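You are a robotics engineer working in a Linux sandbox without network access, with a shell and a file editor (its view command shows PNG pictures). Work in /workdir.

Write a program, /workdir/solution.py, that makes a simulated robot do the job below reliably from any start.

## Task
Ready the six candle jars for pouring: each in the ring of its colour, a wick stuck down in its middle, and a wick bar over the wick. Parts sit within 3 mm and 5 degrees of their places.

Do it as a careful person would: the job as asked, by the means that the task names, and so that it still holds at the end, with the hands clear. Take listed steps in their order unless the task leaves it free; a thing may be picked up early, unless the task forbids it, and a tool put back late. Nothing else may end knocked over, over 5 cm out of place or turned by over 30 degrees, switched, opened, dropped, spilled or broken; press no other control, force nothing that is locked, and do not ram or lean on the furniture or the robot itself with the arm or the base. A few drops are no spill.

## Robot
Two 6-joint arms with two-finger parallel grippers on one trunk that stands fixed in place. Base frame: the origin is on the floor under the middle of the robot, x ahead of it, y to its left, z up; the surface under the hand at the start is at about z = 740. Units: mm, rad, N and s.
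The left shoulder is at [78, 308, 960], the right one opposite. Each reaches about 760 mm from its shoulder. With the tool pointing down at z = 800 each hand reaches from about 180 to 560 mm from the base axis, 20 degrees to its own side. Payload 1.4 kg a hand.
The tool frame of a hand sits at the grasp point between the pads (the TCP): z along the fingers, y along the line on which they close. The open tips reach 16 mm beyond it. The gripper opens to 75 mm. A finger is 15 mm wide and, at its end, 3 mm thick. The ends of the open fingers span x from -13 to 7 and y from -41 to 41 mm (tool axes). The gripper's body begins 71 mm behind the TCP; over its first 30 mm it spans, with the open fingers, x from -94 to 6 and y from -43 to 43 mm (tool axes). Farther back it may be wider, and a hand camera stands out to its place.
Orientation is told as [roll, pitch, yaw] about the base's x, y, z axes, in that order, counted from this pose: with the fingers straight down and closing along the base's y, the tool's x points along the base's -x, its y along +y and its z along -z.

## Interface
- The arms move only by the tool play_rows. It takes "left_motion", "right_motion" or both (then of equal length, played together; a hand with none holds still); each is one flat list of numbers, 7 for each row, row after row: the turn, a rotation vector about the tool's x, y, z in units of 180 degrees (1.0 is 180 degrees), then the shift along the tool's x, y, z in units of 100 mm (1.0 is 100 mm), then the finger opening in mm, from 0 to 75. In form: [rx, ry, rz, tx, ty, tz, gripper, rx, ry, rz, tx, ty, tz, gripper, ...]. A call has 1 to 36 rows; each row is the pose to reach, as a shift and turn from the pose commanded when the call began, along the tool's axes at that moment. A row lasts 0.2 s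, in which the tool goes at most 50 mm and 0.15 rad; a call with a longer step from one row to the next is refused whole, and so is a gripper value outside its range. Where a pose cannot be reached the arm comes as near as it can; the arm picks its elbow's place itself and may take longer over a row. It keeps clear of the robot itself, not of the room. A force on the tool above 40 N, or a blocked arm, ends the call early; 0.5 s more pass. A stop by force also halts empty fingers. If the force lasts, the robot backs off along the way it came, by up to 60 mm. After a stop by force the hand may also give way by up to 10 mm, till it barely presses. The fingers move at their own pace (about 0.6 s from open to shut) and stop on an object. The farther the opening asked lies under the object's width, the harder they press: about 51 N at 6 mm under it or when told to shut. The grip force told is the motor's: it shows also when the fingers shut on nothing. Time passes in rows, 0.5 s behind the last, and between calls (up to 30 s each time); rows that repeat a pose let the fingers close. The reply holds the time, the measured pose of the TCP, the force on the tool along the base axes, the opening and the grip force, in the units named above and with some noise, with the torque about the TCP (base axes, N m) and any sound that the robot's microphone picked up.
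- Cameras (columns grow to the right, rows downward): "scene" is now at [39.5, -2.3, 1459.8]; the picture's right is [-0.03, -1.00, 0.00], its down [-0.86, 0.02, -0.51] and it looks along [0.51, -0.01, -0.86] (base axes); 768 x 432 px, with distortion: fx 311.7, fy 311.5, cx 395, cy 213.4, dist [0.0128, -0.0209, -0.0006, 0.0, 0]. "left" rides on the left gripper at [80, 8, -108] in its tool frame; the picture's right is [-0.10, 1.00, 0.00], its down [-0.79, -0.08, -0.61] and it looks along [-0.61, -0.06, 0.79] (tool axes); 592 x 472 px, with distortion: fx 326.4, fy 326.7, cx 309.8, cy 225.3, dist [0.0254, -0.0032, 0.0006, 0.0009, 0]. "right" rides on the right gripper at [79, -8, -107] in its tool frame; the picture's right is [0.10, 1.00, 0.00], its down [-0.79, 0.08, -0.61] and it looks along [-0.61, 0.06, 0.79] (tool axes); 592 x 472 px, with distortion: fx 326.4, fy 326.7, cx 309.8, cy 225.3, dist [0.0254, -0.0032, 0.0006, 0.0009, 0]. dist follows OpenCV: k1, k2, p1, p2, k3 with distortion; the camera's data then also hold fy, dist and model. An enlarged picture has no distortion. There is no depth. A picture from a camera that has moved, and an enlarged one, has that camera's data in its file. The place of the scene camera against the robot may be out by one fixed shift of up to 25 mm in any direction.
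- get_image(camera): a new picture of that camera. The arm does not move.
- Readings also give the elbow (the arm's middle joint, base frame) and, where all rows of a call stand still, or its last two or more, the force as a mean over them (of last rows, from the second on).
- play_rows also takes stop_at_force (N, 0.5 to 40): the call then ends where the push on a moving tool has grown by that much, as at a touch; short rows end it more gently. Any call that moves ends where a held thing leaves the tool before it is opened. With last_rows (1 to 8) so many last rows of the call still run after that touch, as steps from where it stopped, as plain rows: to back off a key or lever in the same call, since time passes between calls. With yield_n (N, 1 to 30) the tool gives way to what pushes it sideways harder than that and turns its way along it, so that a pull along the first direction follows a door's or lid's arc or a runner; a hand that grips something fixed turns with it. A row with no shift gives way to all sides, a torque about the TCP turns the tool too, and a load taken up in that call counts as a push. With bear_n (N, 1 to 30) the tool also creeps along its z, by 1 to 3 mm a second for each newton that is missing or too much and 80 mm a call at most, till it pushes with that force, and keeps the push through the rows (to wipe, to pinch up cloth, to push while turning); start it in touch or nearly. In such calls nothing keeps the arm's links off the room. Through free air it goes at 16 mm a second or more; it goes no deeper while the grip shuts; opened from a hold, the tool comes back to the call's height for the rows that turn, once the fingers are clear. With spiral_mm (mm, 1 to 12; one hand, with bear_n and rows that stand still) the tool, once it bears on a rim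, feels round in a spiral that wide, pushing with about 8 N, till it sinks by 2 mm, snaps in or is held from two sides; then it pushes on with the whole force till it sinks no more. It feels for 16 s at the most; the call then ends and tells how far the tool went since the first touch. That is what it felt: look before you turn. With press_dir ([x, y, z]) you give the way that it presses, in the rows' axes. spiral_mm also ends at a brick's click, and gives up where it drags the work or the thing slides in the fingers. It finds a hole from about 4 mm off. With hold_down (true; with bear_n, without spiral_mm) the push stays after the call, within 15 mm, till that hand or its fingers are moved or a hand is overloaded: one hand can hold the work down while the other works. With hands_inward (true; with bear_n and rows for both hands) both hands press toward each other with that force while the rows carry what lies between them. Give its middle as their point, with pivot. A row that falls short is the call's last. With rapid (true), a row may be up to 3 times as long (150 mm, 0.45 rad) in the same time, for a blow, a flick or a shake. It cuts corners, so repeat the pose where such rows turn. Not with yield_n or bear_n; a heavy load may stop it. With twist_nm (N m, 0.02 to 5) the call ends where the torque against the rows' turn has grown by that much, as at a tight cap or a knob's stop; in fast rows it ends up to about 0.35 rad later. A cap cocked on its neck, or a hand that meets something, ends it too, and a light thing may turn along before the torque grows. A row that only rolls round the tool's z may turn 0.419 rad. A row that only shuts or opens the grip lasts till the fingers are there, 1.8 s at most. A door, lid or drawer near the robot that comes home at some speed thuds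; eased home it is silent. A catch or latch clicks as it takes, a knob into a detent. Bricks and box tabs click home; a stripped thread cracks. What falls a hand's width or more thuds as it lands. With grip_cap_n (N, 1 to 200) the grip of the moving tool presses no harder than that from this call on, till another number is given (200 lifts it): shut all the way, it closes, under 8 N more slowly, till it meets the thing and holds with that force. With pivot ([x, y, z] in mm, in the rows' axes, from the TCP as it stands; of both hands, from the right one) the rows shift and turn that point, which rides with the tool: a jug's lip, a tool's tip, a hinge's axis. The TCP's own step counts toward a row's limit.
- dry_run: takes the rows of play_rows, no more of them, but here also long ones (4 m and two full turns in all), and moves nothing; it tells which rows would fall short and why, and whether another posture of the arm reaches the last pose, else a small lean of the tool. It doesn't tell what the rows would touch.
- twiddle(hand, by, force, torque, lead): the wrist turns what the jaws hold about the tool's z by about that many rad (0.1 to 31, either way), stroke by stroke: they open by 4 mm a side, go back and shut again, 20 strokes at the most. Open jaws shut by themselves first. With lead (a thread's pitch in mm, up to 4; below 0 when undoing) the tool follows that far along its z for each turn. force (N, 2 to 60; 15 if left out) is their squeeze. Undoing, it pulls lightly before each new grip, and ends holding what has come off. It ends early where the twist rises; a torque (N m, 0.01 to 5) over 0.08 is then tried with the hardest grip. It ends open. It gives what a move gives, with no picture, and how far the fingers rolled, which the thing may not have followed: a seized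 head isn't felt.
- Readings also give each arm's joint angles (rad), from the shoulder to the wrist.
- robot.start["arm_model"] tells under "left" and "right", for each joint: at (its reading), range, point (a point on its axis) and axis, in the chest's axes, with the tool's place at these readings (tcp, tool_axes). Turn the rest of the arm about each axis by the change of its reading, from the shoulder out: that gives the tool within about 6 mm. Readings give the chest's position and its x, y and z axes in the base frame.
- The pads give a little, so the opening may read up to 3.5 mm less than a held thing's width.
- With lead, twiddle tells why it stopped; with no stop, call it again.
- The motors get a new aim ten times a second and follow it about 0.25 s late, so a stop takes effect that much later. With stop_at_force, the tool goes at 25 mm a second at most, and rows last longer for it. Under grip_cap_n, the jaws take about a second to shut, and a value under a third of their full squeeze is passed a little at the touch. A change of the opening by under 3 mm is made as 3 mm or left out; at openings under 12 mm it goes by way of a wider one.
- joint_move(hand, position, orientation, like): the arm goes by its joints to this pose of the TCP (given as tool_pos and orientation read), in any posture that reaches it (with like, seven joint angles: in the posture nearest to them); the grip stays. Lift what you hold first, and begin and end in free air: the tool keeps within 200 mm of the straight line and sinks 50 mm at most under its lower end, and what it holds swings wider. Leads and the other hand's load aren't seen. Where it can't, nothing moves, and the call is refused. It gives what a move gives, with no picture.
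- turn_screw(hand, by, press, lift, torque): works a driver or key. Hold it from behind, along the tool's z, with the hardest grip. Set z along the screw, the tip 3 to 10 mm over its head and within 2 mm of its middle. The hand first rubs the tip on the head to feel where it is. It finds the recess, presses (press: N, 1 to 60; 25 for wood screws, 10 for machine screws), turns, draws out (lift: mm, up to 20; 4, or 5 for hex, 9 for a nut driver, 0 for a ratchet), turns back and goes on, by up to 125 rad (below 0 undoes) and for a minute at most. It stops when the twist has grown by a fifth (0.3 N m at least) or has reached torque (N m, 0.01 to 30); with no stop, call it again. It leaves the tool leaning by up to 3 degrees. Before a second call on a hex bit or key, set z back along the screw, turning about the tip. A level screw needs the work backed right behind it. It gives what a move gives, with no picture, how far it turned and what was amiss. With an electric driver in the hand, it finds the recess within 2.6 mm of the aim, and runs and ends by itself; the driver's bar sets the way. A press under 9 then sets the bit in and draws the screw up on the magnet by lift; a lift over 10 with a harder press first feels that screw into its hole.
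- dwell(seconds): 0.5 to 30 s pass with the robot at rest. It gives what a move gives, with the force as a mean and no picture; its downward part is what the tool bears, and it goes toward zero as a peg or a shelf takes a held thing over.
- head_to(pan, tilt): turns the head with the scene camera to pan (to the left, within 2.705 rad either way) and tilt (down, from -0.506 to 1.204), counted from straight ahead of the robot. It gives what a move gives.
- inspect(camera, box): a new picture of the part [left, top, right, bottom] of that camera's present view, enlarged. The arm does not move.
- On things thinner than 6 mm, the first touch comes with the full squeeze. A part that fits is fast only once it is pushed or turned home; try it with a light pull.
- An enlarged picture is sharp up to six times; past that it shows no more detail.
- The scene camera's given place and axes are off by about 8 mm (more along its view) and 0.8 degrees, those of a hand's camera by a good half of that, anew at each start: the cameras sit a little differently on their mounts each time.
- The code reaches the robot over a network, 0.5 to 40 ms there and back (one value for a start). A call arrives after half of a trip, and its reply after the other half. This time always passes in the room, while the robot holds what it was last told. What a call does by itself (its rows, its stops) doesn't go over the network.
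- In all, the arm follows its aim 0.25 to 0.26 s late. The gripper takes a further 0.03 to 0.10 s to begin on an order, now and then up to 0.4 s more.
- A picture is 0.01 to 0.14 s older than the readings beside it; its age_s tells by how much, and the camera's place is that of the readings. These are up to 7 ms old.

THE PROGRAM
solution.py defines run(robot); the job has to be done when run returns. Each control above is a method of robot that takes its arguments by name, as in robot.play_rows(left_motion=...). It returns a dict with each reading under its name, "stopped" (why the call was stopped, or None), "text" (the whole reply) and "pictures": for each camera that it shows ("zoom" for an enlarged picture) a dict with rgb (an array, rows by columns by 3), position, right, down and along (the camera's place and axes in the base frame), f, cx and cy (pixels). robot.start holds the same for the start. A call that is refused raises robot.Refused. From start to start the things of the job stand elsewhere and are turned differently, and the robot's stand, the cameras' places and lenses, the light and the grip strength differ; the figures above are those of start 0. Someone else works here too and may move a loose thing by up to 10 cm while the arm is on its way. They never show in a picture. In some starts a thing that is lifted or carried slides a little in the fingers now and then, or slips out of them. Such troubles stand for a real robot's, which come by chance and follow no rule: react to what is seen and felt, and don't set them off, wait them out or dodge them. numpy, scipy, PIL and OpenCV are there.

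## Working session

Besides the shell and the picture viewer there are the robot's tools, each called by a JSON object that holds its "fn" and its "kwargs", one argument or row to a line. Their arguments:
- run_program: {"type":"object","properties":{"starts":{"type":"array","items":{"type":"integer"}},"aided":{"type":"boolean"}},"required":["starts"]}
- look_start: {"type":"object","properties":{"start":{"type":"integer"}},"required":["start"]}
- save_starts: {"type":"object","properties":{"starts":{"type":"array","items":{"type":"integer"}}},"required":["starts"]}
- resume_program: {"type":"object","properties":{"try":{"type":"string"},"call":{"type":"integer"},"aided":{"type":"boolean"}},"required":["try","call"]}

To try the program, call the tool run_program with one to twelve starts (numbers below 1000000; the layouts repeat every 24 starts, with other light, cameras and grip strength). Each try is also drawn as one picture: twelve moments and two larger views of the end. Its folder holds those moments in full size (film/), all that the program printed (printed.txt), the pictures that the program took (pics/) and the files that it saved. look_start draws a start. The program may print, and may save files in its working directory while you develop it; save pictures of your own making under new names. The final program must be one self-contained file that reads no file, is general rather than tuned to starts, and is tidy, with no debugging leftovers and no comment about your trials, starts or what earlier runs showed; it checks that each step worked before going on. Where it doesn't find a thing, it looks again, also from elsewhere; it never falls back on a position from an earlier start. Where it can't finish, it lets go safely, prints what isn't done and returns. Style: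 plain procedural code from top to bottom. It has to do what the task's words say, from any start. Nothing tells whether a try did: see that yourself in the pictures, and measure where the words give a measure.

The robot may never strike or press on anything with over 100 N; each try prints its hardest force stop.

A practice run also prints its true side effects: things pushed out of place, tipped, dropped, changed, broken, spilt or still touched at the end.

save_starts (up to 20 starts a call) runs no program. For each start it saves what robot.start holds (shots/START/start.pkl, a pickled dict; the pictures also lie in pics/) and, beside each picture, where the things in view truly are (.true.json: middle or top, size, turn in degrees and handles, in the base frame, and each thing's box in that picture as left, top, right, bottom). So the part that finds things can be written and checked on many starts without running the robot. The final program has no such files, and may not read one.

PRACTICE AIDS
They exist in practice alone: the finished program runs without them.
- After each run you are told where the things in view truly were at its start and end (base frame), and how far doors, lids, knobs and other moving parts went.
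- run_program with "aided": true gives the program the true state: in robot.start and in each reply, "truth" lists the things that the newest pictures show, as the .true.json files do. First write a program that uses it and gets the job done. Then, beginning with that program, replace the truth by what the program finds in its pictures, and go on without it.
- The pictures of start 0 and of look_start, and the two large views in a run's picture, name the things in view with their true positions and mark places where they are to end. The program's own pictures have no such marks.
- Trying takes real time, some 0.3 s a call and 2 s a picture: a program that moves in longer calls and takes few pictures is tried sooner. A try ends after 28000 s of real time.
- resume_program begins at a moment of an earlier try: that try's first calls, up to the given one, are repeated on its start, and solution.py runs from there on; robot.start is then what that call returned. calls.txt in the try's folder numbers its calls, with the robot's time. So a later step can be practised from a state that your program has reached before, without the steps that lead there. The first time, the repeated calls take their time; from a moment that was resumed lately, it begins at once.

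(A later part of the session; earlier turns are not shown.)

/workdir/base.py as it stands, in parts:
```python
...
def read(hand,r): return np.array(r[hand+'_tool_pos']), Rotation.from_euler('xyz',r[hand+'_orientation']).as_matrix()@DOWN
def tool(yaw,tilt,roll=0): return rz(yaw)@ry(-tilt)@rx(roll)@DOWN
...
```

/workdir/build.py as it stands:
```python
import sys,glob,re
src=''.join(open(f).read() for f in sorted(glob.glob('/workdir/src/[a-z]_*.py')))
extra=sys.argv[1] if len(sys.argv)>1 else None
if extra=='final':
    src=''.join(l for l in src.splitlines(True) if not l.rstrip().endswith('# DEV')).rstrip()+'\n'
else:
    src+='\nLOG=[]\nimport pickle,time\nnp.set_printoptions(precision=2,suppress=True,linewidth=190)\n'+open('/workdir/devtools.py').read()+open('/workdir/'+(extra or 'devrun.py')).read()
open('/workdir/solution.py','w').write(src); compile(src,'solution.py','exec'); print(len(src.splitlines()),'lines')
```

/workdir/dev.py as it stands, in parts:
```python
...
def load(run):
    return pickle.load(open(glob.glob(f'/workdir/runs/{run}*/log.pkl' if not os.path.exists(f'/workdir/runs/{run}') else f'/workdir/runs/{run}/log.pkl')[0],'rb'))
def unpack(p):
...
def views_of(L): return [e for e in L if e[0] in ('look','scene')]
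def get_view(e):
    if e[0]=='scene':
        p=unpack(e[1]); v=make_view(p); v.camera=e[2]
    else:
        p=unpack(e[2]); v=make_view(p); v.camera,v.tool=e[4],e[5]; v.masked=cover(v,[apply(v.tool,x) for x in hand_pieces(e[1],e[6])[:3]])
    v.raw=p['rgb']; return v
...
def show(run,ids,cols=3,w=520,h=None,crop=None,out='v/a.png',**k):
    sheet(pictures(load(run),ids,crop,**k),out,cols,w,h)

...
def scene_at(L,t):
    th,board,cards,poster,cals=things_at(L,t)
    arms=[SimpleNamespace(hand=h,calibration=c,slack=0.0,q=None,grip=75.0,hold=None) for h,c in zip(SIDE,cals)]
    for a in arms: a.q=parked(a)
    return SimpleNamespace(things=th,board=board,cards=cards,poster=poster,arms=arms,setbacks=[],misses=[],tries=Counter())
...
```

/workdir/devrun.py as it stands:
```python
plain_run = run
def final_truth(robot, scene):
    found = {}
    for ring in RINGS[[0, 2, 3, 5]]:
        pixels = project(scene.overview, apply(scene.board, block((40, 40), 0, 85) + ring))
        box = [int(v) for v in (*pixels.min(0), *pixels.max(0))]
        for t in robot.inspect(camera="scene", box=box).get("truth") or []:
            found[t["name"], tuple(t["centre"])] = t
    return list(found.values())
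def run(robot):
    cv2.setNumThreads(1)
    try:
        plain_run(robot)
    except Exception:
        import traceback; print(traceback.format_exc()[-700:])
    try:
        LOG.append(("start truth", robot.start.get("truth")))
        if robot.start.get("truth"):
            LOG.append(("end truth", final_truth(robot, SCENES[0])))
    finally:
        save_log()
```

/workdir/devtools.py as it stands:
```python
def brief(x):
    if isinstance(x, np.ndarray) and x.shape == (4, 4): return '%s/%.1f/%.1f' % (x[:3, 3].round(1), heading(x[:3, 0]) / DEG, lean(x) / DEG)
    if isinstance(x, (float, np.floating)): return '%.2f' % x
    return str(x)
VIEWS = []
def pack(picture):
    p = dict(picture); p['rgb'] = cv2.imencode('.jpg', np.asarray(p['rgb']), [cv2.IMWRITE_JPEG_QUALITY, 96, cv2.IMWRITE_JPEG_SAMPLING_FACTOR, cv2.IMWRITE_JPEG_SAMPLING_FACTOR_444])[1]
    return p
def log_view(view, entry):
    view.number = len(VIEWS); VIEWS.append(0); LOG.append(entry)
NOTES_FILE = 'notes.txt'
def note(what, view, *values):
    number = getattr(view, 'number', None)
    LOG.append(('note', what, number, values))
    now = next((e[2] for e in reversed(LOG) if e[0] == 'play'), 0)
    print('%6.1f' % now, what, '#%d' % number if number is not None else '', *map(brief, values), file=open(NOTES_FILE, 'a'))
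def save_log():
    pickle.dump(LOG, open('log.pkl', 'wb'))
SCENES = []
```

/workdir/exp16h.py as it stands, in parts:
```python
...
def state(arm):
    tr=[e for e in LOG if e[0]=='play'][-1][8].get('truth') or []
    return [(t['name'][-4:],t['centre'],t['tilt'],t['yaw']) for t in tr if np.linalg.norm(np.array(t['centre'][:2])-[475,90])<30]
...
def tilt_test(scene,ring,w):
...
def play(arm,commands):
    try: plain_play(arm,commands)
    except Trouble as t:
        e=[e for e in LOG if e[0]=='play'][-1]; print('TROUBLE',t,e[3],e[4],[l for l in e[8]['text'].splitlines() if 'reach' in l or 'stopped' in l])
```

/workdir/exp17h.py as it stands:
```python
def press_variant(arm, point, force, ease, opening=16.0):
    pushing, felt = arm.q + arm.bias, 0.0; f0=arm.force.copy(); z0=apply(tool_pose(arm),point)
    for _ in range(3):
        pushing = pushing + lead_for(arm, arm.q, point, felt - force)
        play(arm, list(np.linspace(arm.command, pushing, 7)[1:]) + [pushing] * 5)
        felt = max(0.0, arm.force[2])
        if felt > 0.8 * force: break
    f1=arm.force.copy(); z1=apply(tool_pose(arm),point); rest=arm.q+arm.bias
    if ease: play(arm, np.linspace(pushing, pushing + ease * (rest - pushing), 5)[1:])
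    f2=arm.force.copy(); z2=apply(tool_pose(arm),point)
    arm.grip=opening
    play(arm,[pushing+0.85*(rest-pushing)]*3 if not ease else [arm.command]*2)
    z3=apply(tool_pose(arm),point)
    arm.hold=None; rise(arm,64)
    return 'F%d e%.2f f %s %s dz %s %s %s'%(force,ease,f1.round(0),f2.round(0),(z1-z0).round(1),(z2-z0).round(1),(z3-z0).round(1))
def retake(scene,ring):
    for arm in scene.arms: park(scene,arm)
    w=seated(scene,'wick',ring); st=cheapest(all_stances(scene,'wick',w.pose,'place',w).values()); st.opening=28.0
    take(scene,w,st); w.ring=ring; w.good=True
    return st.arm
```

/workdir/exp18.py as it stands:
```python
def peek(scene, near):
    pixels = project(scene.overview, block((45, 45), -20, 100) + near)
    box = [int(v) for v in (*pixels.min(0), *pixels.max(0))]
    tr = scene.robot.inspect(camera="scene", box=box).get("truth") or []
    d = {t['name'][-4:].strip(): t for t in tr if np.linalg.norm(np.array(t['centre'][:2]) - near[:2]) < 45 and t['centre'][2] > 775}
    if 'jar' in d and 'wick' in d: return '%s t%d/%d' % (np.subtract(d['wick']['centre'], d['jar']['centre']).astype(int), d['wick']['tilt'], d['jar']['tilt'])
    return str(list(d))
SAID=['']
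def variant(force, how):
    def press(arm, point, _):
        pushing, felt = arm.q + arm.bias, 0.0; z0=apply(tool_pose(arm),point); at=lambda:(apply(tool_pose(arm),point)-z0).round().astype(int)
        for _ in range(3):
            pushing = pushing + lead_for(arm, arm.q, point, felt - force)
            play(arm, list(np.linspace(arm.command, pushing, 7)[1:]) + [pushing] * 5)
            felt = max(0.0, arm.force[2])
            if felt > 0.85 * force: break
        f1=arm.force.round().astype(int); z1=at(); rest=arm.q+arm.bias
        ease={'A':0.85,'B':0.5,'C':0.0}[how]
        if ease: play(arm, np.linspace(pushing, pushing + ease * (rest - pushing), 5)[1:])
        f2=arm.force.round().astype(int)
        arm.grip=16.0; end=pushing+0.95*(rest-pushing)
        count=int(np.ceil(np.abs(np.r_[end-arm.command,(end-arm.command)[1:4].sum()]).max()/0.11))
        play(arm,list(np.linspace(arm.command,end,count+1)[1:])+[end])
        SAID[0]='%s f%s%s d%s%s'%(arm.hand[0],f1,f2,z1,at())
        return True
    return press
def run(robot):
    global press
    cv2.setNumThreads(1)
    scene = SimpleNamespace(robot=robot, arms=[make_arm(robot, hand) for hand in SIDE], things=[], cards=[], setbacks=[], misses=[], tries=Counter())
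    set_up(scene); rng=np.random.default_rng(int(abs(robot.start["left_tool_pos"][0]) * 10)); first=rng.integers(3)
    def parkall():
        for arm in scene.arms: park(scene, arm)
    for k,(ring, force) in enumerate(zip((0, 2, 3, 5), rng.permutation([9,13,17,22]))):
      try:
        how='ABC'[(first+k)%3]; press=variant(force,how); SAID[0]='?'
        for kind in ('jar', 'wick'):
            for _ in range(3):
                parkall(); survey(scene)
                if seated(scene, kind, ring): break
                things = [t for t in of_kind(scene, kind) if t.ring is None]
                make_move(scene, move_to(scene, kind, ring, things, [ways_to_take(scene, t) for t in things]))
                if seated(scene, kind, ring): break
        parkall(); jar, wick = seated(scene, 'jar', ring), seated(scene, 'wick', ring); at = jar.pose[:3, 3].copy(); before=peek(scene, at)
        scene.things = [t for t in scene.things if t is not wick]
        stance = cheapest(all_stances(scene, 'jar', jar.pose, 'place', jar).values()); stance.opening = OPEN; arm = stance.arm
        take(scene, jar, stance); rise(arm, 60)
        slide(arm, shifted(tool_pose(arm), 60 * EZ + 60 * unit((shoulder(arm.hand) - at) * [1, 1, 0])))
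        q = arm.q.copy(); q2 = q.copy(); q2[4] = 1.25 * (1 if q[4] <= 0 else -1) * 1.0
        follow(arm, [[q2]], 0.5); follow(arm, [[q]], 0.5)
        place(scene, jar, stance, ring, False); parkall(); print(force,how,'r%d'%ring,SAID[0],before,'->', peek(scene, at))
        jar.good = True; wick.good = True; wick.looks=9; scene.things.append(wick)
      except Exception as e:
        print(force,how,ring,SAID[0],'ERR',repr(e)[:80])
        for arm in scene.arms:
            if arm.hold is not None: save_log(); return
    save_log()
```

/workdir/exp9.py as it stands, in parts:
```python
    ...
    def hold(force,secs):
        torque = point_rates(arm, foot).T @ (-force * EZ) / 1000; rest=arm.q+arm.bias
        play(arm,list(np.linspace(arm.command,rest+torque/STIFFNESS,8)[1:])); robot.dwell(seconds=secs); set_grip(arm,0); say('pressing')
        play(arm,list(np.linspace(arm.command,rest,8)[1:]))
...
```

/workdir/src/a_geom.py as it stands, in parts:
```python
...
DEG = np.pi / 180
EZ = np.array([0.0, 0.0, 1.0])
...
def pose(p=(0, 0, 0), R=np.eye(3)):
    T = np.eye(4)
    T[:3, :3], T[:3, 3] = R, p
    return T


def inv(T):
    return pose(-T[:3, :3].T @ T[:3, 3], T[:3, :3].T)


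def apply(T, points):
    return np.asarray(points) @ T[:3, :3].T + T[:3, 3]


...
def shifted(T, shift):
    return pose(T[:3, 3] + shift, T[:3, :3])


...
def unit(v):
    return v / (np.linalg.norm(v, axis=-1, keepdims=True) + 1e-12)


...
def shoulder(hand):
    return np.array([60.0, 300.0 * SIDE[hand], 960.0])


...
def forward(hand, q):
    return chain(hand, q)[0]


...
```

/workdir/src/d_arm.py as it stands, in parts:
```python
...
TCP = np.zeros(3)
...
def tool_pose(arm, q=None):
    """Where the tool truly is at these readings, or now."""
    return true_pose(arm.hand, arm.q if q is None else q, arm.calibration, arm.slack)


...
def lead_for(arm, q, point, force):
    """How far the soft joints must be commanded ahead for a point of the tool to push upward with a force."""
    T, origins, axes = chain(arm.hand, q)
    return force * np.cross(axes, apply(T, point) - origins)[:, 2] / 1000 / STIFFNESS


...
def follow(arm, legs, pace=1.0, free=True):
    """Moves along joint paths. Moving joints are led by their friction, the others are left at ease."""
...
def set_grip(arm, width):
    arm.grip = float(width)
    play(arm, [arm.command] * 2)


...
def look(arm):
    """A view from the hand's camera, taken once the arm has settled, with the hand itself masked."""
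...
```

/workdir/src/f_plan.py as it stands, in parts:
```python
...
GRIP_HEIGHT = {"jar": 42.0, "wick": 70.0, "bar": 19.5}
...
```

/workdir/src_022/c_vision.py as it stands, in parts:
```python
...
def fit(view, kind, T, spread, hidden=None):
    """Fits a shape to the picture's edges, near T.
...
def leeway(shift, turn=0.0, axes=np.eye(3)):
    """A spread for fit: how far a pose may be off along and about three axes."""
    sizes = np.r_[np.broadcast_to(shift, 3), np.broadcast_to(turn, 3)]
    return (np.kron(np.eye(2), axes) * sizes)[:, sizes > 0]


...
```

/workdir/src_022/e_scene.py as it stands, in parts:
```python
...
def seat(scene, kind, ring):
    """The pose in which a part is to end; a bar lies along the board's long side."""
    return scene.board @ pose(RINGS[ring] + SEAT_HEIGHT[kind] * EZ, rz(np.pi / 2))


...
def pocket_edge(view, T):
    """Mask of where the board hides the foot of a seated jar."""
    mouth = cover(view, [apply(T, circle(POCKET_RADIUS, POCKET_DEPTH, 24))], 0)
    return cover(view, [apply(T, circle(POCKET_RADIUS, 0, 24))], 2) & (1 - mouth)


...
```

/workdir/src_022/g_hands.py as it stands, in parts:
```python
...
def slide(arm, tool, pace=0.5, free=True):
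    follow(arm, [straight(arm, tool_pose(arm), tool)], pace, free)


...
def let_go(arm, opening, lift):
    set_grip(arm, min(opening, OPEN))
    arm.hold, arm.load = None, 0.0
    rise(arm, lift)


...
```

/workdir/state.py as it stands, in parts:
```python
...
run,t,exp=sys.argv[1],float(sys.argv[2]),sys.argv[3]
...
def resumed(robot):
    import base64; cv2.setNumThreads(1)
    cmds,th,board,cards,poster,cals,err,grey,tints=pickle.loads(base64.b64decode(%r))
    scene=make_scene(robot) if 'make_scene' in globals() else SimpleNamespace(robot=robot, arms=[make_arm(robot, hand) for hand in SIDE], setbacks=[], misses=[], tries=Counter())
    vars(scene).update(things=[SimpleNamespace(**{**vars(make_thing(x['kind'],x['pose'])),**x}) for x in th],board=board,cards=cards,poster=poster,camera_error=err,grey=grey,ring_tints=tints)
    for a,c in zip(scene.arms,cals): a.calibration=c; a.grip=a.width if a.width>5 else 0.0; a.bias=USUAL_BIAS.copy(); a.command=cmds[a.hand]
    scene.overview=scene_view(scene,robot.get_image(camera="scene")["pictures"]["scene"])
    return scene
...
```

```bash
cd /workdir; cat exp16h.py exp17h.py > exp19.py; cat >> exp19.py <<'E'
def brief_state(arm):
    return [(n,c,t) for n,c,t,y in state(arm)]
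def run(robot):
    scene=resumed(robot); arm=scene.arms[1]; T=tool_pose(arm)
    arm.hold=inv(tool_pose(arm))@pose(tool_pose(arm)[:3,3]-69*EZ); foot=arm.hold[:3,3]
    press(arm,foot,10); print(brief_state(arm))
    set_grip(arm,12); print(brief_state(arm)); T=tool_pose(arm)
    for d in (4,6,8,10,13,16):
        slide(arm,shifted(T,d*T[:3,1]),0.1); print(d,(tool_pose(arm)-T)[:3,3].round(1),brief_state(arm))
    slide(arm,T,0.1); print(brief_state(arm))
    for d in (-8,-12,-16):
        slide(arm,shifted(T,d*T[:3,1]),0.1); print(d,(tool_pose(arm)-T)[:3,3].round(1),brief_state(arm))
    slide(arm,T,0.1); print(brief_state(arm))
    save_log()
E
python3 state.py 022_start8 583.9 exp19.py
```

```text
1980 lines
```

{"fn": "resume_program", "kwargs": {
  "try": "022_start8",
  "call": 474,
  "aided": true
}}

```text
start 8: the program ran to its end; ended at 605 s after 15 calls; force stops 0; side effects: cd wick5 is still touched; picture: runs/042_start8/film.png
truly, at the start (base frame, mm): candle jar middle [350.0, 164.0, 770.0], turned 35.0 degrees; tabbed wick middle [366.0, -114.0, 789.0], turned -91.0 degrees; wick bar middle [626.0, -79.0, 747.0], turned 3.0 degrees; candle jar middle [731.0, 427.0, 770.0], turned 100.0 degrees; tabbed wick middle [364.0, -174.0, 789.0], turned -91.0 degrees; wick bar middle [539.0, -140.0, 747.0], turned -170.0 degrees; candle jar middle [448.0, 484.0, 770.0], turned -110.0 degrees; tabbed wick middle [363.0, -234.0, 789.0], turned -91.0 degrees; wick bar middle [515.0, -251.0, 747.0], turned -22.0 degrees; candle jar middle [675.0, 289.0, 770.0], turned 66.0 degrees; tabbed wick middle [426.0, -115.0, 789.0], turned -91.0 degrees; wick bar middle [652.0, -249.0, 747.0], turned -9.0 degrees; candle jar middle [315.0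, 335.0, 770.0], turned -158.0 degrees; tabbed wick middle [424.0, -175.0, 789.0], turned -91.0 degrees; wick bar middle [548.0, -318.0, 747.0], turned 157.0 degrees; candle jar middle [615.0, 397.0, 770.0], turned 128.0 degrees
truly, at the end (base frame, mm): candle jar middle [567.0, 90.0, 782.0], turned 37.0 degrees; tabbed wick middle [570.0, 178.0, 803.0], turned -53.0 degrees; candle jar middle [475.0, 91.0, 782.0], turned 78.0 degrees; tabbed wick middle [568.0, 89.0, 802.0], turned -44.0 degrees; wick bar middle [539.0, -140.0, 747.0], turned -170.0 degrees; candle jar middle [566.0, 182.0, 783.0], turned -147.0 degrees; tabbed wick middle [566.0, -1.0, 802.0], turned -73.0 degrees; candle jar middle [475.0, -3.0, 782.0], turned 17.0 degrees; tabbed wick middle [475.0, 181.0, 802.0], turned -59.0 degrees; candle jar middle [475.0, 182.0, 782.0], turned 180.0 degrees; candle jar middle [566.0, -2.0, 782.0], turned 74.0 degrees; tabbed wick middle [475.0, 91.0, 802.0], turned -59.0 degrees; wick bar middle [746.0, -289.0, 747.0], turned -139.0 degrees; wick plate middle [393.0, -175.0, 742.0], turned -91.0 degrees; leaflet middle [825.0, -2.0, 873.0], turned -91.0 degrees
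[(' jar', [475.0, 90.0, 782.0], 0), ('wick', [475.0, 92.0, 802.0], 0)]
[(' jar', [475.0, 90.0, 782.0], 0), ('wick', [475.0, 92.0, 802.0], 0)]
4 [-2.5  0.6 -0.5] [(' jar', [475.0, 90.0, 782.0], 0), ('wick', [475.0, 92.0, 802.0], 0)]
6 [-1.7  5.7  3.9] [(' jar', [475.0, 90.0, 782.0], 0), ('wick', [475.0, 92.0, 802.0], 0)]
8 [-5.6  5.2 -2.5] [(' jar', [475.0, 90.0, 782.0], 0), ('wick', [473.0, 93.0, 802.0], 3)]
10 [-7.5  6.6 -0.4] [(' jar', [475.0, 90.0, 782.0], 0), ('wick', [471.0, 95.0, 803.0], 6)]
13 [-9.2  9.9  0.3] [(' jar', [475.0, 91.0, 782.0], 0), ('wick', [470.0, 98.0, 803.0], 9)]
16 [-9.5 10.3  0.2] [(' jar', [475.0, 91.0, 782.0], 0), ('wick', [470.0, 98.0, 803.0], 10)]
[(' jar', [474.0, 91.0, 782.0], 0), ('wick', [475.0, 92.0, 802.0], 0)]
-8 [ 4.1 -5.  -0.1] [(' jar', [474.0, 91.0, 782.0], 0), ('wick', [477.0, 90.0, 803.0], 4)]
-12 [ 7.4 -8.6 -2.4] [(' jar', [474.0, 91.0, 782.0], 0), ('wick', [480.0, 87.0, 803.0], 10)]
-16 [  9.1 -10.5   0.7] [(' jar', [475.0, 91.0, 782.0], 0), ('wick', [481.0, 85.0, 803.0], 12)]
[(' jar', [475.0, 91.0, 782.0], 0), ('wick', [475.0, 91.0, 802.0], 1)]
```

```bash
cd /workdir; cat > t47.py <<'E'
from dev import *
for run in sorted(sum([glob.glob('runs/%s*'%a) for a in sys.argv[1:]],[]),key=lambda s:int(s.split('start')[1])):
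    if not os.path.exists(run+'/log.pkl'): continue
    L=load(os.path.basename(run)); P=[e for e in L if e[0]=='play']
    for k,e in enumerate(P):
        if abs(abs(e[3][4])-1.25)<0.03 and e[6]>45:
            s=''
            for f in P[k-1:k+2]:
                p=forward(f[1],f[4])[:3,3]; tr=[t for t in f[8].get('truth') or [] if np.linalg.norm(np.array(t['centre'])-p)<75]
                J=[t for t in tr if 'jar' in t['name']]; W=[t for t in tr if 'tabbed' in t['name']]
                s+=' | '+('jar t%d wick t%d d%s'%(J[0]['tilt'],W[0]['tilt'],np.subtract(W[0]['centre'],J[0]['centre']).astype(int)) if J and W else 'jar t%d'%J[0]['tilt'] if J else '-')
            print(run[5:],'%.0f'%e[2],s)
E
python3 t47.py 041 040 036 037 038
```

```text
041_start0 217  | jar t1 | jar t59 | jar t1
041_start0 372  | jar t1 wick t1 d[ 0  1 20] | jar t64 wick t73 d[ 15 -24 -10] | jar t1 wick t1 d[ -1 -14  20]
041_start0 512  | jar t1 wick t1 d[ 1 -1 20] | jar t69 wick t79 d[ -9  26 -12] | jar t1 wick t1 d[-9 10 20]
041_start0 632  | jar t1 wick t1 d[-1  0 20] | jar t73 wick t84 d[ -5  25 -15] | jar t1 wick t1 d[-5 12 20]
041_start1 204  | jar t1 wick t1 d[ 1  0 20] | jar t63 wick t63 d[13 13  8] | jar t1 wick t1 d[ 2  0 20]
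041_start1 329  | jar t1 wick t1 d[ 0  1 20] | jar t65 wick t75 d[ 20 -19 -10] | jar t1 wick t1 d[  4 -13  20]
041_start1 456  | jar t0 wick t0 d[-1 -1 20] | jar t70 wick t81 d[-13 -24 -13] | jar t1 wick t1 d[ -9 -11  20]
041_start1 587  | jar t0 wick t0 d[ 1  0 20] | jar t72 wick t83 d[ 13 -24 -14] | jar t1 wick t1 d[  6 -12  20]
041_start3 202  | jar t0 wick t0 d[ 0  0 20] | jar t65 wick t65 d[ -2 -18   8] | jar t1 wick t1 d[-1  0 20]
041_start3 346  | jar t0 wick t0 d[ 0  0 20] | jar t64 wick t74 d[ -1  28 -10] | jar t1 wick t1 d[-7 12 20]
041_start3 510  | jar t1 wick t1 d[ 2  0 20] | jar t74 wick t74 d[ -6 -17   6] | jar t1 wick t1 d[ 1 -1 20]
041_start3 635  | jar t1 wick t1 d[ 0  0 20] | jar t72 wick t82 d[ -9  25 -14] | jar t1 wick t1 d[-7 12 20]
041_start7 316  | jar t2 | jar t59 | jar t2
041_start7 444  | jar t1 wick t1 d[ 0  0 20] | jar t69 wick t79 d[  0  27 -12] | jar t1 wick t1 d[-5 12 20]
041_start7 576  | jar t1 wick t1 d[ 0  1 20] | jar t68 wick t78 d[ 22 -17 -12] | jar t1 wick t1 d[  7 -12  20]
041_start7 697  | jar t1 wick t1 d[-1  0 20] | jar t73 wick t83 d[ -4  26 -15] | jar t1 wick t1 d[-5 13 20]
040_start8 698  | jar t1 wick t1 d[ 1  1 20] | jar t68 wick t78 d[ 16  22 -12] | jar t1 wick t1 d[ 3 13 20]
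040_start8 757  | jar t1 wick t1 d[ 0 -1 20] | jar t58 wick t58 d[11 11 12] | jar t1 wick t1 d[ 0 -2 20]
040_start8 803  | jar t1 wick t1 d[ 1  1 20] | jar t59 wick t59 d[-2 17 10] | jar t1 wick t1 d[ 1  1 20]
041_start11 203  | jar t0 | jar t60 | jar t1
041_start11 342  | jar t1 wick t1 d[ 0  0 20] | jar t70 wick t80 d[  1  27 -13] | jar t1 wick t1 d[-1 14 20]
041_start11 479  | jar t0 wick t0 d[ 0 -1 20] | jar t69 wick t80 d[-10  25 -12] | jar t1 wick t1 d[-10  10  20]
041_start11 602  | jar t0 wick t0 d[ 0  1 20] | jar t70 wick t70 d[-1 19  7] | jar t1 wick t1 d[ 0  1 20]
041_start13 239  | jar t2 wick t2 d[-3  0 19] | jar t65 wick t76 d[  0 -28 -10] | jar t2 wick t2 d[ -8 -11  20]
041_start13 361  | jar t1 wick t1 d[ 1  0 20] | jar t62 wick t71 d[ 3 29 -8] | jar t1 wick t1 d[-7 12 20]
041_start13 477  | jar t1 wick t1 d[ 0 -1 20] | jar t75 wick t85 d[ -5 -25 -16] | jar t1 wick t1 d[ -4 -13  20]
041_start13 606  | jar t1 wick t1 d[ 0 -1 20] | jar t72 wick t82 d[-10  24 -14] | jar t1 wick t1 d[-11   8  20]
041_start14 384  | jar t1 wick t1 d[ 0  0 20] | jar t65 wick t65 d[-1 18  8] | jar t0 wick t0 d[-1  0 20]
041_start15 329  | jar t1 | jar t61 | jar t1
041_start15 460  | jar t1 | jar t66 | jar t1
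041_start15 578  | jar t1 wick t1 d[ 0  0 20] | jar t70 wick t80 d[ -6 -26 -13] | jar t1 wick t1 d[ -6 -12  20]
041_start15 696  | jar t1 wick t1 d[ 0  0 20] | jar t75 wick t75 d[-7 18  5] | jar t1 wick t1 d[-1  0 20]
041_start16 198  | jar t1 wick t1 d[ 0  1 20] | jar t64 wick t74 d[ -1 -28 -10] | jar t1 wick t1 d[ -7 -12  20]
041_start16 323  | jar t0 wick t0 d[ 0  0 20] | jar t64 wick t73 d[  0  28 -10] | jar t0 wick t0 d[-8 11 20]
041_start16 503  | jar t1 wick t1 d[-1  0 20] | jar t72 wick t81 d[-13 -23 -13] | jar t3 wick t3 d[ -9 -11  20]
041_start17 205  | jar t1 wick t1 d[ 1 -1 20] | jar t64 wick t73 d[21 19 -9] | jar t2 wick t2 d[ 2 13 20]
041_start17 336  | jar t0 wick t0 d[ 1  0 20] | jar t65 wick t75 d[  2  28 -10] | jar t1 wick t1 d[-7 11 20]
041_start17 460  | jar t0 wick t0 d[ 0 -2 20] | jar t69 wick t79 d[ 19  19 -13] | jar t0 wick t0 d[ 5 13 20]
041_start17 583  | jar t0 | jar t74 | jar t0
041_start18 205  | jar t0 wick t1 d[ 2 -1 20] | jar t65 wick t65 d[  2 -18   9] | jar t0 wick t1 d[ 2 -1 20]
041_start18 497  | jar t0 | jar t74 | jar t1
041_start21 198  | jar t1 wick t1 d[ 1  0 20] | jar t65 wick t65 d[12 13  9] | jar t0 wick t0 d[ 1  0 20]
041_start21 322  | jar t0 wick t0 d[-2 -2 20] | jar t66 wick t76 d[ -1  28 -10] | jar t0 wick t0 d[-9 10 20]
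041_start21 494  | jar t0 wick t0 d[ 1 -2 20] | jar t72 wick t72 d[ -7 -18   6] | jar t1 wick t1 d[ 1 -1 20]
041_start21 617  | jar t1 | jar t73 | jar t1
```

```bash
cd /workdir; cat > exp19h.py <<'E'
def brief_state(arm):
    s=state(arm); J=[x for x in s if 'jar' in x[0]]; W=[x for x in s if 'wick' in x[0]]
    return '%s t%d/%d z%d'%(np.subtract(W[0][1],J[0][1]).astype(int),W[0][2],J[0][2],J[0][1][2]) if J and W else str(s)
def begin(robot):
    scene=resumed(robot); arm=scene.arms[1]
    scene.things=[t for t in scene.things if not(t.kind=='wick' and t.ring is None and abs(t.pose[1,3]+236)<10)]
    arm.hold=inv(tool_pose(arm))@pose(tool_pose(arm)[:3,3]-69*EZ)
    return scene,arm,arm.hold[:3,3]
E
cat exp16h.py exp17h.py exp19h.py > exp19.py; cat >> exp19.py <<'E'
def run(robot):
    scene,arm,foot=begin(robot)
    press(arm,foot,10)
    set_grip(arm,12); T=tool_pose(arm)
    for d in (4,6,8,9):
        slide(arm,shifted(T,d*T[:3,1]),0.1); print(d,brief_state(arm))
    slide(arm,T,0.1); let_go(arm,20,64); tilt_test(scene,4,'nudged')
    save_log()
E
python3 state.py 022_start8 583.9 exp19.py
```

```text
1982 lines
```

{"fn": "resume_program", "kwargs": {
  "try": "022_start8",
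  "call": 474,
  "aided": true
}}

```text
start 8: the program ran to its end; ended at 628 s after 29 calls; force stops 0; side effects: cd jar1 is still touched; picture: runs/043_start8/film.png
truly, at the start (base frame, mm): candle jar middle [350.0, 164.0, 770.0], turned 35.0 degrees; tabbed wick middle [366.0, -114.0, 789.0], turned -91.0 degrees; wick bar middle [626.0, -79.0, 747.0], turned 3.0 degrees; candle jar middle [731.0, 427.0, 770.0], turned 100.0 degrees; tabbed wick middle [364.0, -174.0, 789.0], turned -91.0 degrees; wick bar middle [539.0, -140.0, 747.0], turned -170.0 degrees; candle jar middle [448.0, 484.0, 770.0], turned -110.0 degrees; tabbed wick middle [363.0, -234.0, 789.0], turned -91.0 degrees; wick bar middle [515.0, -251.0, 747.0], turned -22.0 degrees; candle jar middle [675.0, 289.0, 770.0], turned 66.0 degrees; tabbed wick middle [426.0, -115.0, 789.0], turned -91.0 degrees; wick bar middle [652.0, -249.0, 747.0], turned -9.0 degrees; candle jar middle [315.0, 335.0, 770.0], turned -158.0 degrees; tabbed wick middle [424.0, -175.0, 789.0], turned -91.0 degrees; wick bar middle [548.0, -318.0, 747.0], turned 157.0 degrees; candle jar middle [615.0, 397.0, 770.0], turned 128.0 degrees
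truly, at the end (base frame, mm): candle jar middle [567.0, 90.0, 782.0], turned 37.0 degrees; tabbed wick middle [570.0, 178.0, 803.0], turned -53.0 degrees; wick bar middle [626.0, -79.0, 747.0], turned 3.0 degrees; candle jar middle [426.0, 118.0, 890.0], turned 80.0 degrees; tabbed wick middle [568.0, 89.0, 802.0], turned -44.0 degrees; wick bar middle [539.0, -140.0, 747.0], turned -170.0 degrees; candle jar middle [566.0, 182.0, 783.0], turned -147.0 degrees; tabbed wick middle [566.0, -1.0, 802.0], turned -73.0 degrees; wick bar middle [515.0, -251.0, 747.0], turned -22.0 degrees; candle jar middle [475.0, -3.0, 782.0], turned 17.0 degrees; tabbed wick middle [475.0, 181.0, 802.0], turned -59.0 degrees; wick bar middle [652.0, -249.0, 747.0], turned -9.0 degrees; candle jar middle [475.0, 182.0, 782.0], turned 180.0 degrees; tabbed wick middle [423.0, -176.0, 789.0], turned -91.0 degrees; wick bar middle [548.0, -318.0, 747.0], turned 157.0 degrees; candle jar middle [566.0, -2.0, 782.0], turned 74.0 degrees
4 [ 0  2 20] t0/0 z782
6 [ 0  2 20] t1/0 z782
8 [-2  3 20] t3/0 z782
9 [-3  4 21] t5/0 z782
nudged [(' jar', [475.0, 90.0, 782.0], 0), ('wick', [475.0, 92.0, 802.0], 0)] -> after tilt [(' jar', [426.0, 118.0, 890.0], 0), ('wick', [418.0, 107.0, 910.0], 0)] support in the middle 0.50
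```

```bash
cd /workdir; cat exp16h.py exp17h.py exp19h.py > exp19.py; cat >> exp19.py <<'E'
def tilt_of(arm): return [x for x in state(arm) if 'wick' in x[0]][0][2]
def zoomed(arm):
    arm.robot.inspect(camera=arm.hand,box=[210,110,410,270])
def run(robot):
    scene,arm,foot=begin(robot); look(arm)
    press(arm,foot,10); look(arm)
    set_grip(arm,8); T=tool_pose(arm); look(arm)
    for k in range(30):
        c=arm.command.copy(); c[4]+=0.004; play(arm,[c]*2); print(k,brief_state(arm),(tool_pose(arm)-T)[:3,3].round(1),end='; ')
        if tilt_of(arm)>=2: break
    look(arm)
    let_go(arm,20,64); tilt_test(scene,4,'nudged')
    save_log()
E
python3 state.py 022_start8 583.9 exp19.py
```

```text
1987 lines
```

{"fn": "resume_program", "kwargs": {
  "try": "022_start8",
  "call": 474,
  "aided": true
}}

```text
start 8: the program ran to its end; ended at 634 s after 40 calls; force stops 0; side effects: cd jar1 is still touched; picture: runs/044_start8/film.png
truly, at the start (base frame, mm): candle jar middle [350.0, 164.0, 770.0], turned 35.0 degrees; tabbed wick middle [366.0, -114.0, 789.0], turned -91.0 degrees; wick bar middle [626.0, -79.0, 747.0], turned 3.0 degrees; candle jar middle [731.0, 427.0, 770.0], turned 100.0 degrees; tabbed wick middle [364.0, -174.0, 789.0], turned -91.0 degrees; wick bar middle [539.0, -140.0, 747.0], turned -170.0 degrees; candle jar middle [448.0, 484.0, 770.0], turned -110.0 degrees; tabbed wick middle [363.0, -234.0, 789.0], turned -91.0 degrees; wick bar middle [515.0, -251.0, 747.0], turned -22.0 degrees; candle jar middle [675.0, 289.0, 770.0], turned 66.0 degrees; tabbed wick middle [426.0, -115.0, 789.0], turned -91.0 degrees; wick bar middle [652.0, -249.0, 747.0], turned -9.0 degrees; candle jar middle [315.0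, 335.0, 770.0], turned -158.0 degrees; tabbed wick middle [424.0, -175.0, 789.0], turned -91.0 degrees; wick bar middle [548.0, -318.0, 747.0], turned 157.0 degrees; candle jar middle [615.0, 397.0, 770.0], turned 128.0 degrees
truly, at the end (base frame, mm): candle jar middle [567.0, 90.0, 782.0], turned 37.0 degrees; tabbed wick middle [570.0, 178.0, 803.0], turned -53.0 degrees; wick bar middle [626.0, -79.0, 747.0], turned 3.0 degrees; candle jar middle [424.0, 119.0, 888.0], turned 79.0 degrees; tabbed wick middle [568.0, 89.0, 802.0], turned -44.0 degrees; wick bar middle [539.0, -140.0, 747.0], turned -170.0 degrees; candle jar middle [566.0, 182.0, 783.0], turned -147.0 degrees; tabbed wick middle [566.0, -1.0, 802.0], turned -73.0 degrees; wick bar middle [515.0, -251.0, 747.0], turned -22.0 degrees; candle jar middle [475.0, -3.0, 782.0], turned 17.0 degrees; tabbed wick middle [475.0, 181.0, 802.0], turned -59.0 degrees; wick bar middle [652.0, -249.0, 747.0], turned -9.0 degrees; candle jar middle [475.0, 182.0, 782.0], turned 180.0 degrees; tabbed wick middle [423.0, -176.0, 789.0], turned -91.0 degrees; wick bar middle [548.0, -318.0, 747.0], turned 157.0 degrees; candle jar middle [566.0, -2.0, 782.0], turned 74.0 degrees
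0 [ 0  2 20] t0/0 z782 [-1.8 -1.6 -2. ]; 1 [ 0  2 20] t0/0 z782 [-1.8 -1.5 -2.1]; 2 [ 0  2 20] t0/0 z782 [-3.3 -0.9 -2.6]; 3 [ 0  2 20] t0/0 z782 [-3.3 -0.9 -2.6]; 4 [ 0  2 20] t0/0 z782 [-3.5 -0.9 -2.3]; 5 [ 0  2 20] t0/0 z782 [-5.4 -1.2 -4.4]; 6 [ 0  2 20] t0/0 z782 [-5.4 -1.2 -4.3]; 7 [-1  3 20] t2/0 z782 [-6.3  0.  -4. ]; nudged [(' jar', [475.0, 90.0, 782.0], 0), ('wick', [475.0, 92.0, 802.0], 0)] -> after tilt [(' jar', [424.0, 119.0, 888.0], 1), ('wick', [416.0, 107.0, 909.0], 1)] support in the middle 0.36
```

```bash
cd /workdir; python3 - <<'E'
from dev import *
L=load('044_start8'); print([e[0] for e in views_of(L)])
show('044_start8',[1,2,3,4],cols=2,w=700,marks=False)
E
```

```text
['scene', 'look', 'look', 'look', 'look', 'look', 'look', 'look']
```

View /workdir/v/a.png

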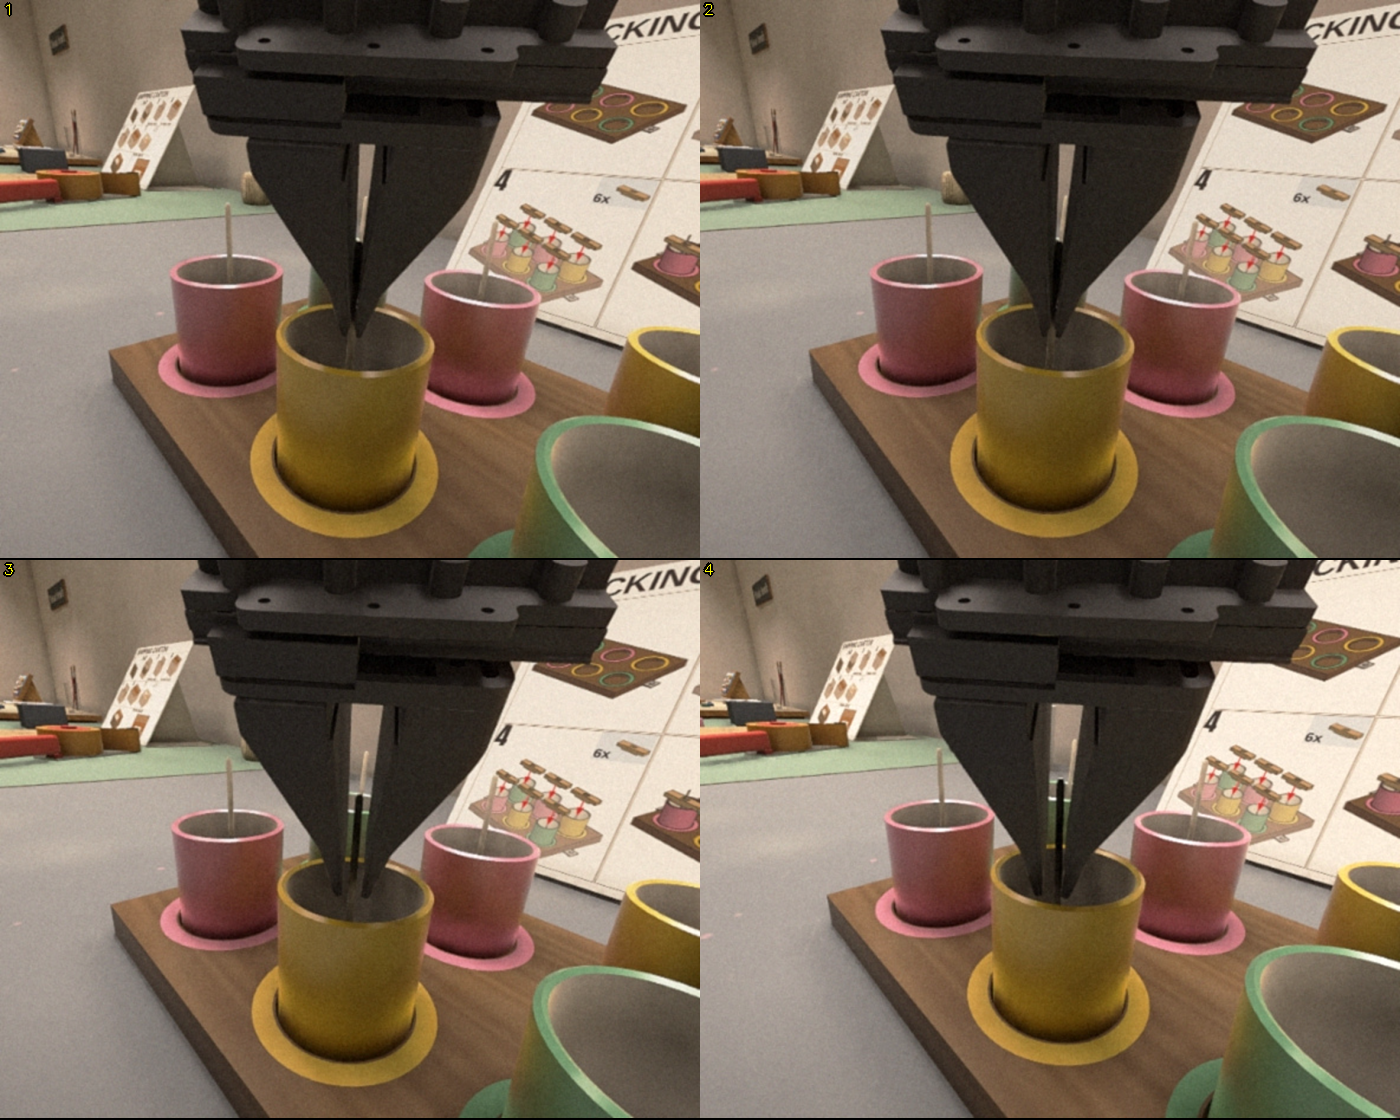

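```bash
cd /workdir; cat > t48.py <<'E'
from dev import *
def jar_in_tool(view,T):
    seen=fit(view,'jar',T,leeway((2,2,2),(0.7*DEG,0.7*DEG,0)),pocket_edge(view,T))
    return seen
if __name__=='__main__':
    L=load('044_start8'); V=views_of(L); sc=scene_at(load('022_start8'),583)
    T=seat(sc,'jar',4)
    for i in (1,2,3,4):
        v=get_view(V[i])
        for turn in (0.1,0.7):
            seen=fit(v,'jar',T,leeway((2,2,2),(turn*DEG,turn*DEG,0)),pocket_edge(v,T))
            g=apply(inv(seen.pose),v.tool[:3,3]); R=T[:3,:3]@g; out=unit((v.tool[:3,3]-shoulder('right'))*[1,1,0])
            print(i,turn,'%.2f %d'%(seen.support,seen.count),'radial %.2f tang %.2f z %.2f'%(R@out,R@np.cross(EZ,out),R[2]),(seen.pose[:3,2]/DEG).round(2)[:2],'model',(v.tool[:3,3]-T[:3,3]).round(2))
E
python3 t48.py
```

```text
1 0.1 0.85 123 radial 1.39 tang 0.80 z 75.54 [0.03 0.01] model [ 0.65  1.07 74.63]
1 0.7 0.84 122 radial 1.34 tang 0.83 z 75.58 [0.22 0.11] model [ 0.65  1.07 74.63]
2 0.1 0.85 122 radial 1.08 tang 1.10 z 75.56 [0.03 0.01] model [ 0.54  0.95 74.56]
2 0.7 0.86 122 radial 1.08 tang 1.11 z 75.57 [0.17 0.1 ] model [ 0.54  0.95 74.56]
3 0.1 0.82 119 radial -0.77 tang 0.73 z 73.56 [0.04 0.01] model [-0.78 -0.39 72.7 ]
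3 0.7 0.84 119 radial -0.88 tang 0.77 z 73.69 [0.32 0.21] model [-0.78 -0.39 72.7 ]
4 0.1 0.79 113 radial -4.72 tang 4.52 z 69.72 [ 0.05 -0.01] model [-6.49  0.21 69.  ]
4 0.7 0.80 114 radial -4.71 tang 4.57 z 69.72 [0.29 0.1 ] model [-6.49  0.21 69.  ]
```

```bash
cd /workdir; python3 - <<'E'
s=open('exp18.py').read()
a=s.index("SAID=['']"); b=s.index("def run(robot):")
s=s[:a]+'''SAID=['']
GRIP_HEIGHT['wick']=80.0
def variant(force, how):
    def press(arm, point, _):
        def snap(w): note('stage',look(arm),w,force,how,arm.force.copy(),arm.command.copy(),arm.q.copy())
        snap('down'); arm.command_before=arm.command
        arm.grip=14.0; play(arm,[arm.q+arm.bias]*2); snap('free')
        set_grip(arm,0); snap('regrip')
        pushing, felt = arm.q + arm.bias, 0.0; z0=apply(tool_pose(arm),TCP); at=lambda:(apply(tool_pose(arm),TCP)-z0).round().astype(int)
        for _ in range(2):
            pushing = pushing + lead_for(arm, arm.q, point, felt - force)
            play(arm, list(np.linspace(arm.command, pushing, 7)[1:]) + [pushing] * 3)
            felt = max(0.0, arm.force[2])
            if felt > 0.8 * force: break
        snap('loaded'); rest=arm.q+arm.bias
        if how=='A':
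            for share in (0.4,0.8):
                play(arm, np.linspace(arm.command, pushing + share * (rest - pushing), 4)[1:]); snap('ease')
        arm.grip=16.0; end=rest
        count=int(np.ceil(np.abs(np.r_[end-arm.command,(end-arm.command)[1:4].sum()]).max()/0.11))
        play(arm,[arm.command]*(how=='A')+list(np.linspace(arm.command,end,count+1)[1:])+[end]); snap('open')
        return True
    return press
'''+s[b:]
s=s.replace("rng.permutation([9,13,17,22])","rng.permutation([5,8,11,14])").replace("'ABC'[(first+k)%3]","'AC'[(first+k)%2]")
s=s.replace("print(force,how,'r%d'%ring,SAID[0],before,'->', peek(scene, at))","note('result',None,ring)").replace("; before=peek(scene, at)","")
s=s.replace("follow(arm, [[q2]], 0.5); follow(arm, [[q]], 0.5)","look(arm); follow(arm, [[q2]], 0.5); note('tilted',look(arm),ring); follow(arm, [[q]], 0.5)")
open('exp20.py','w').write(s)
E
python3 build.py exp20.py
```

```text
1959 lines
```

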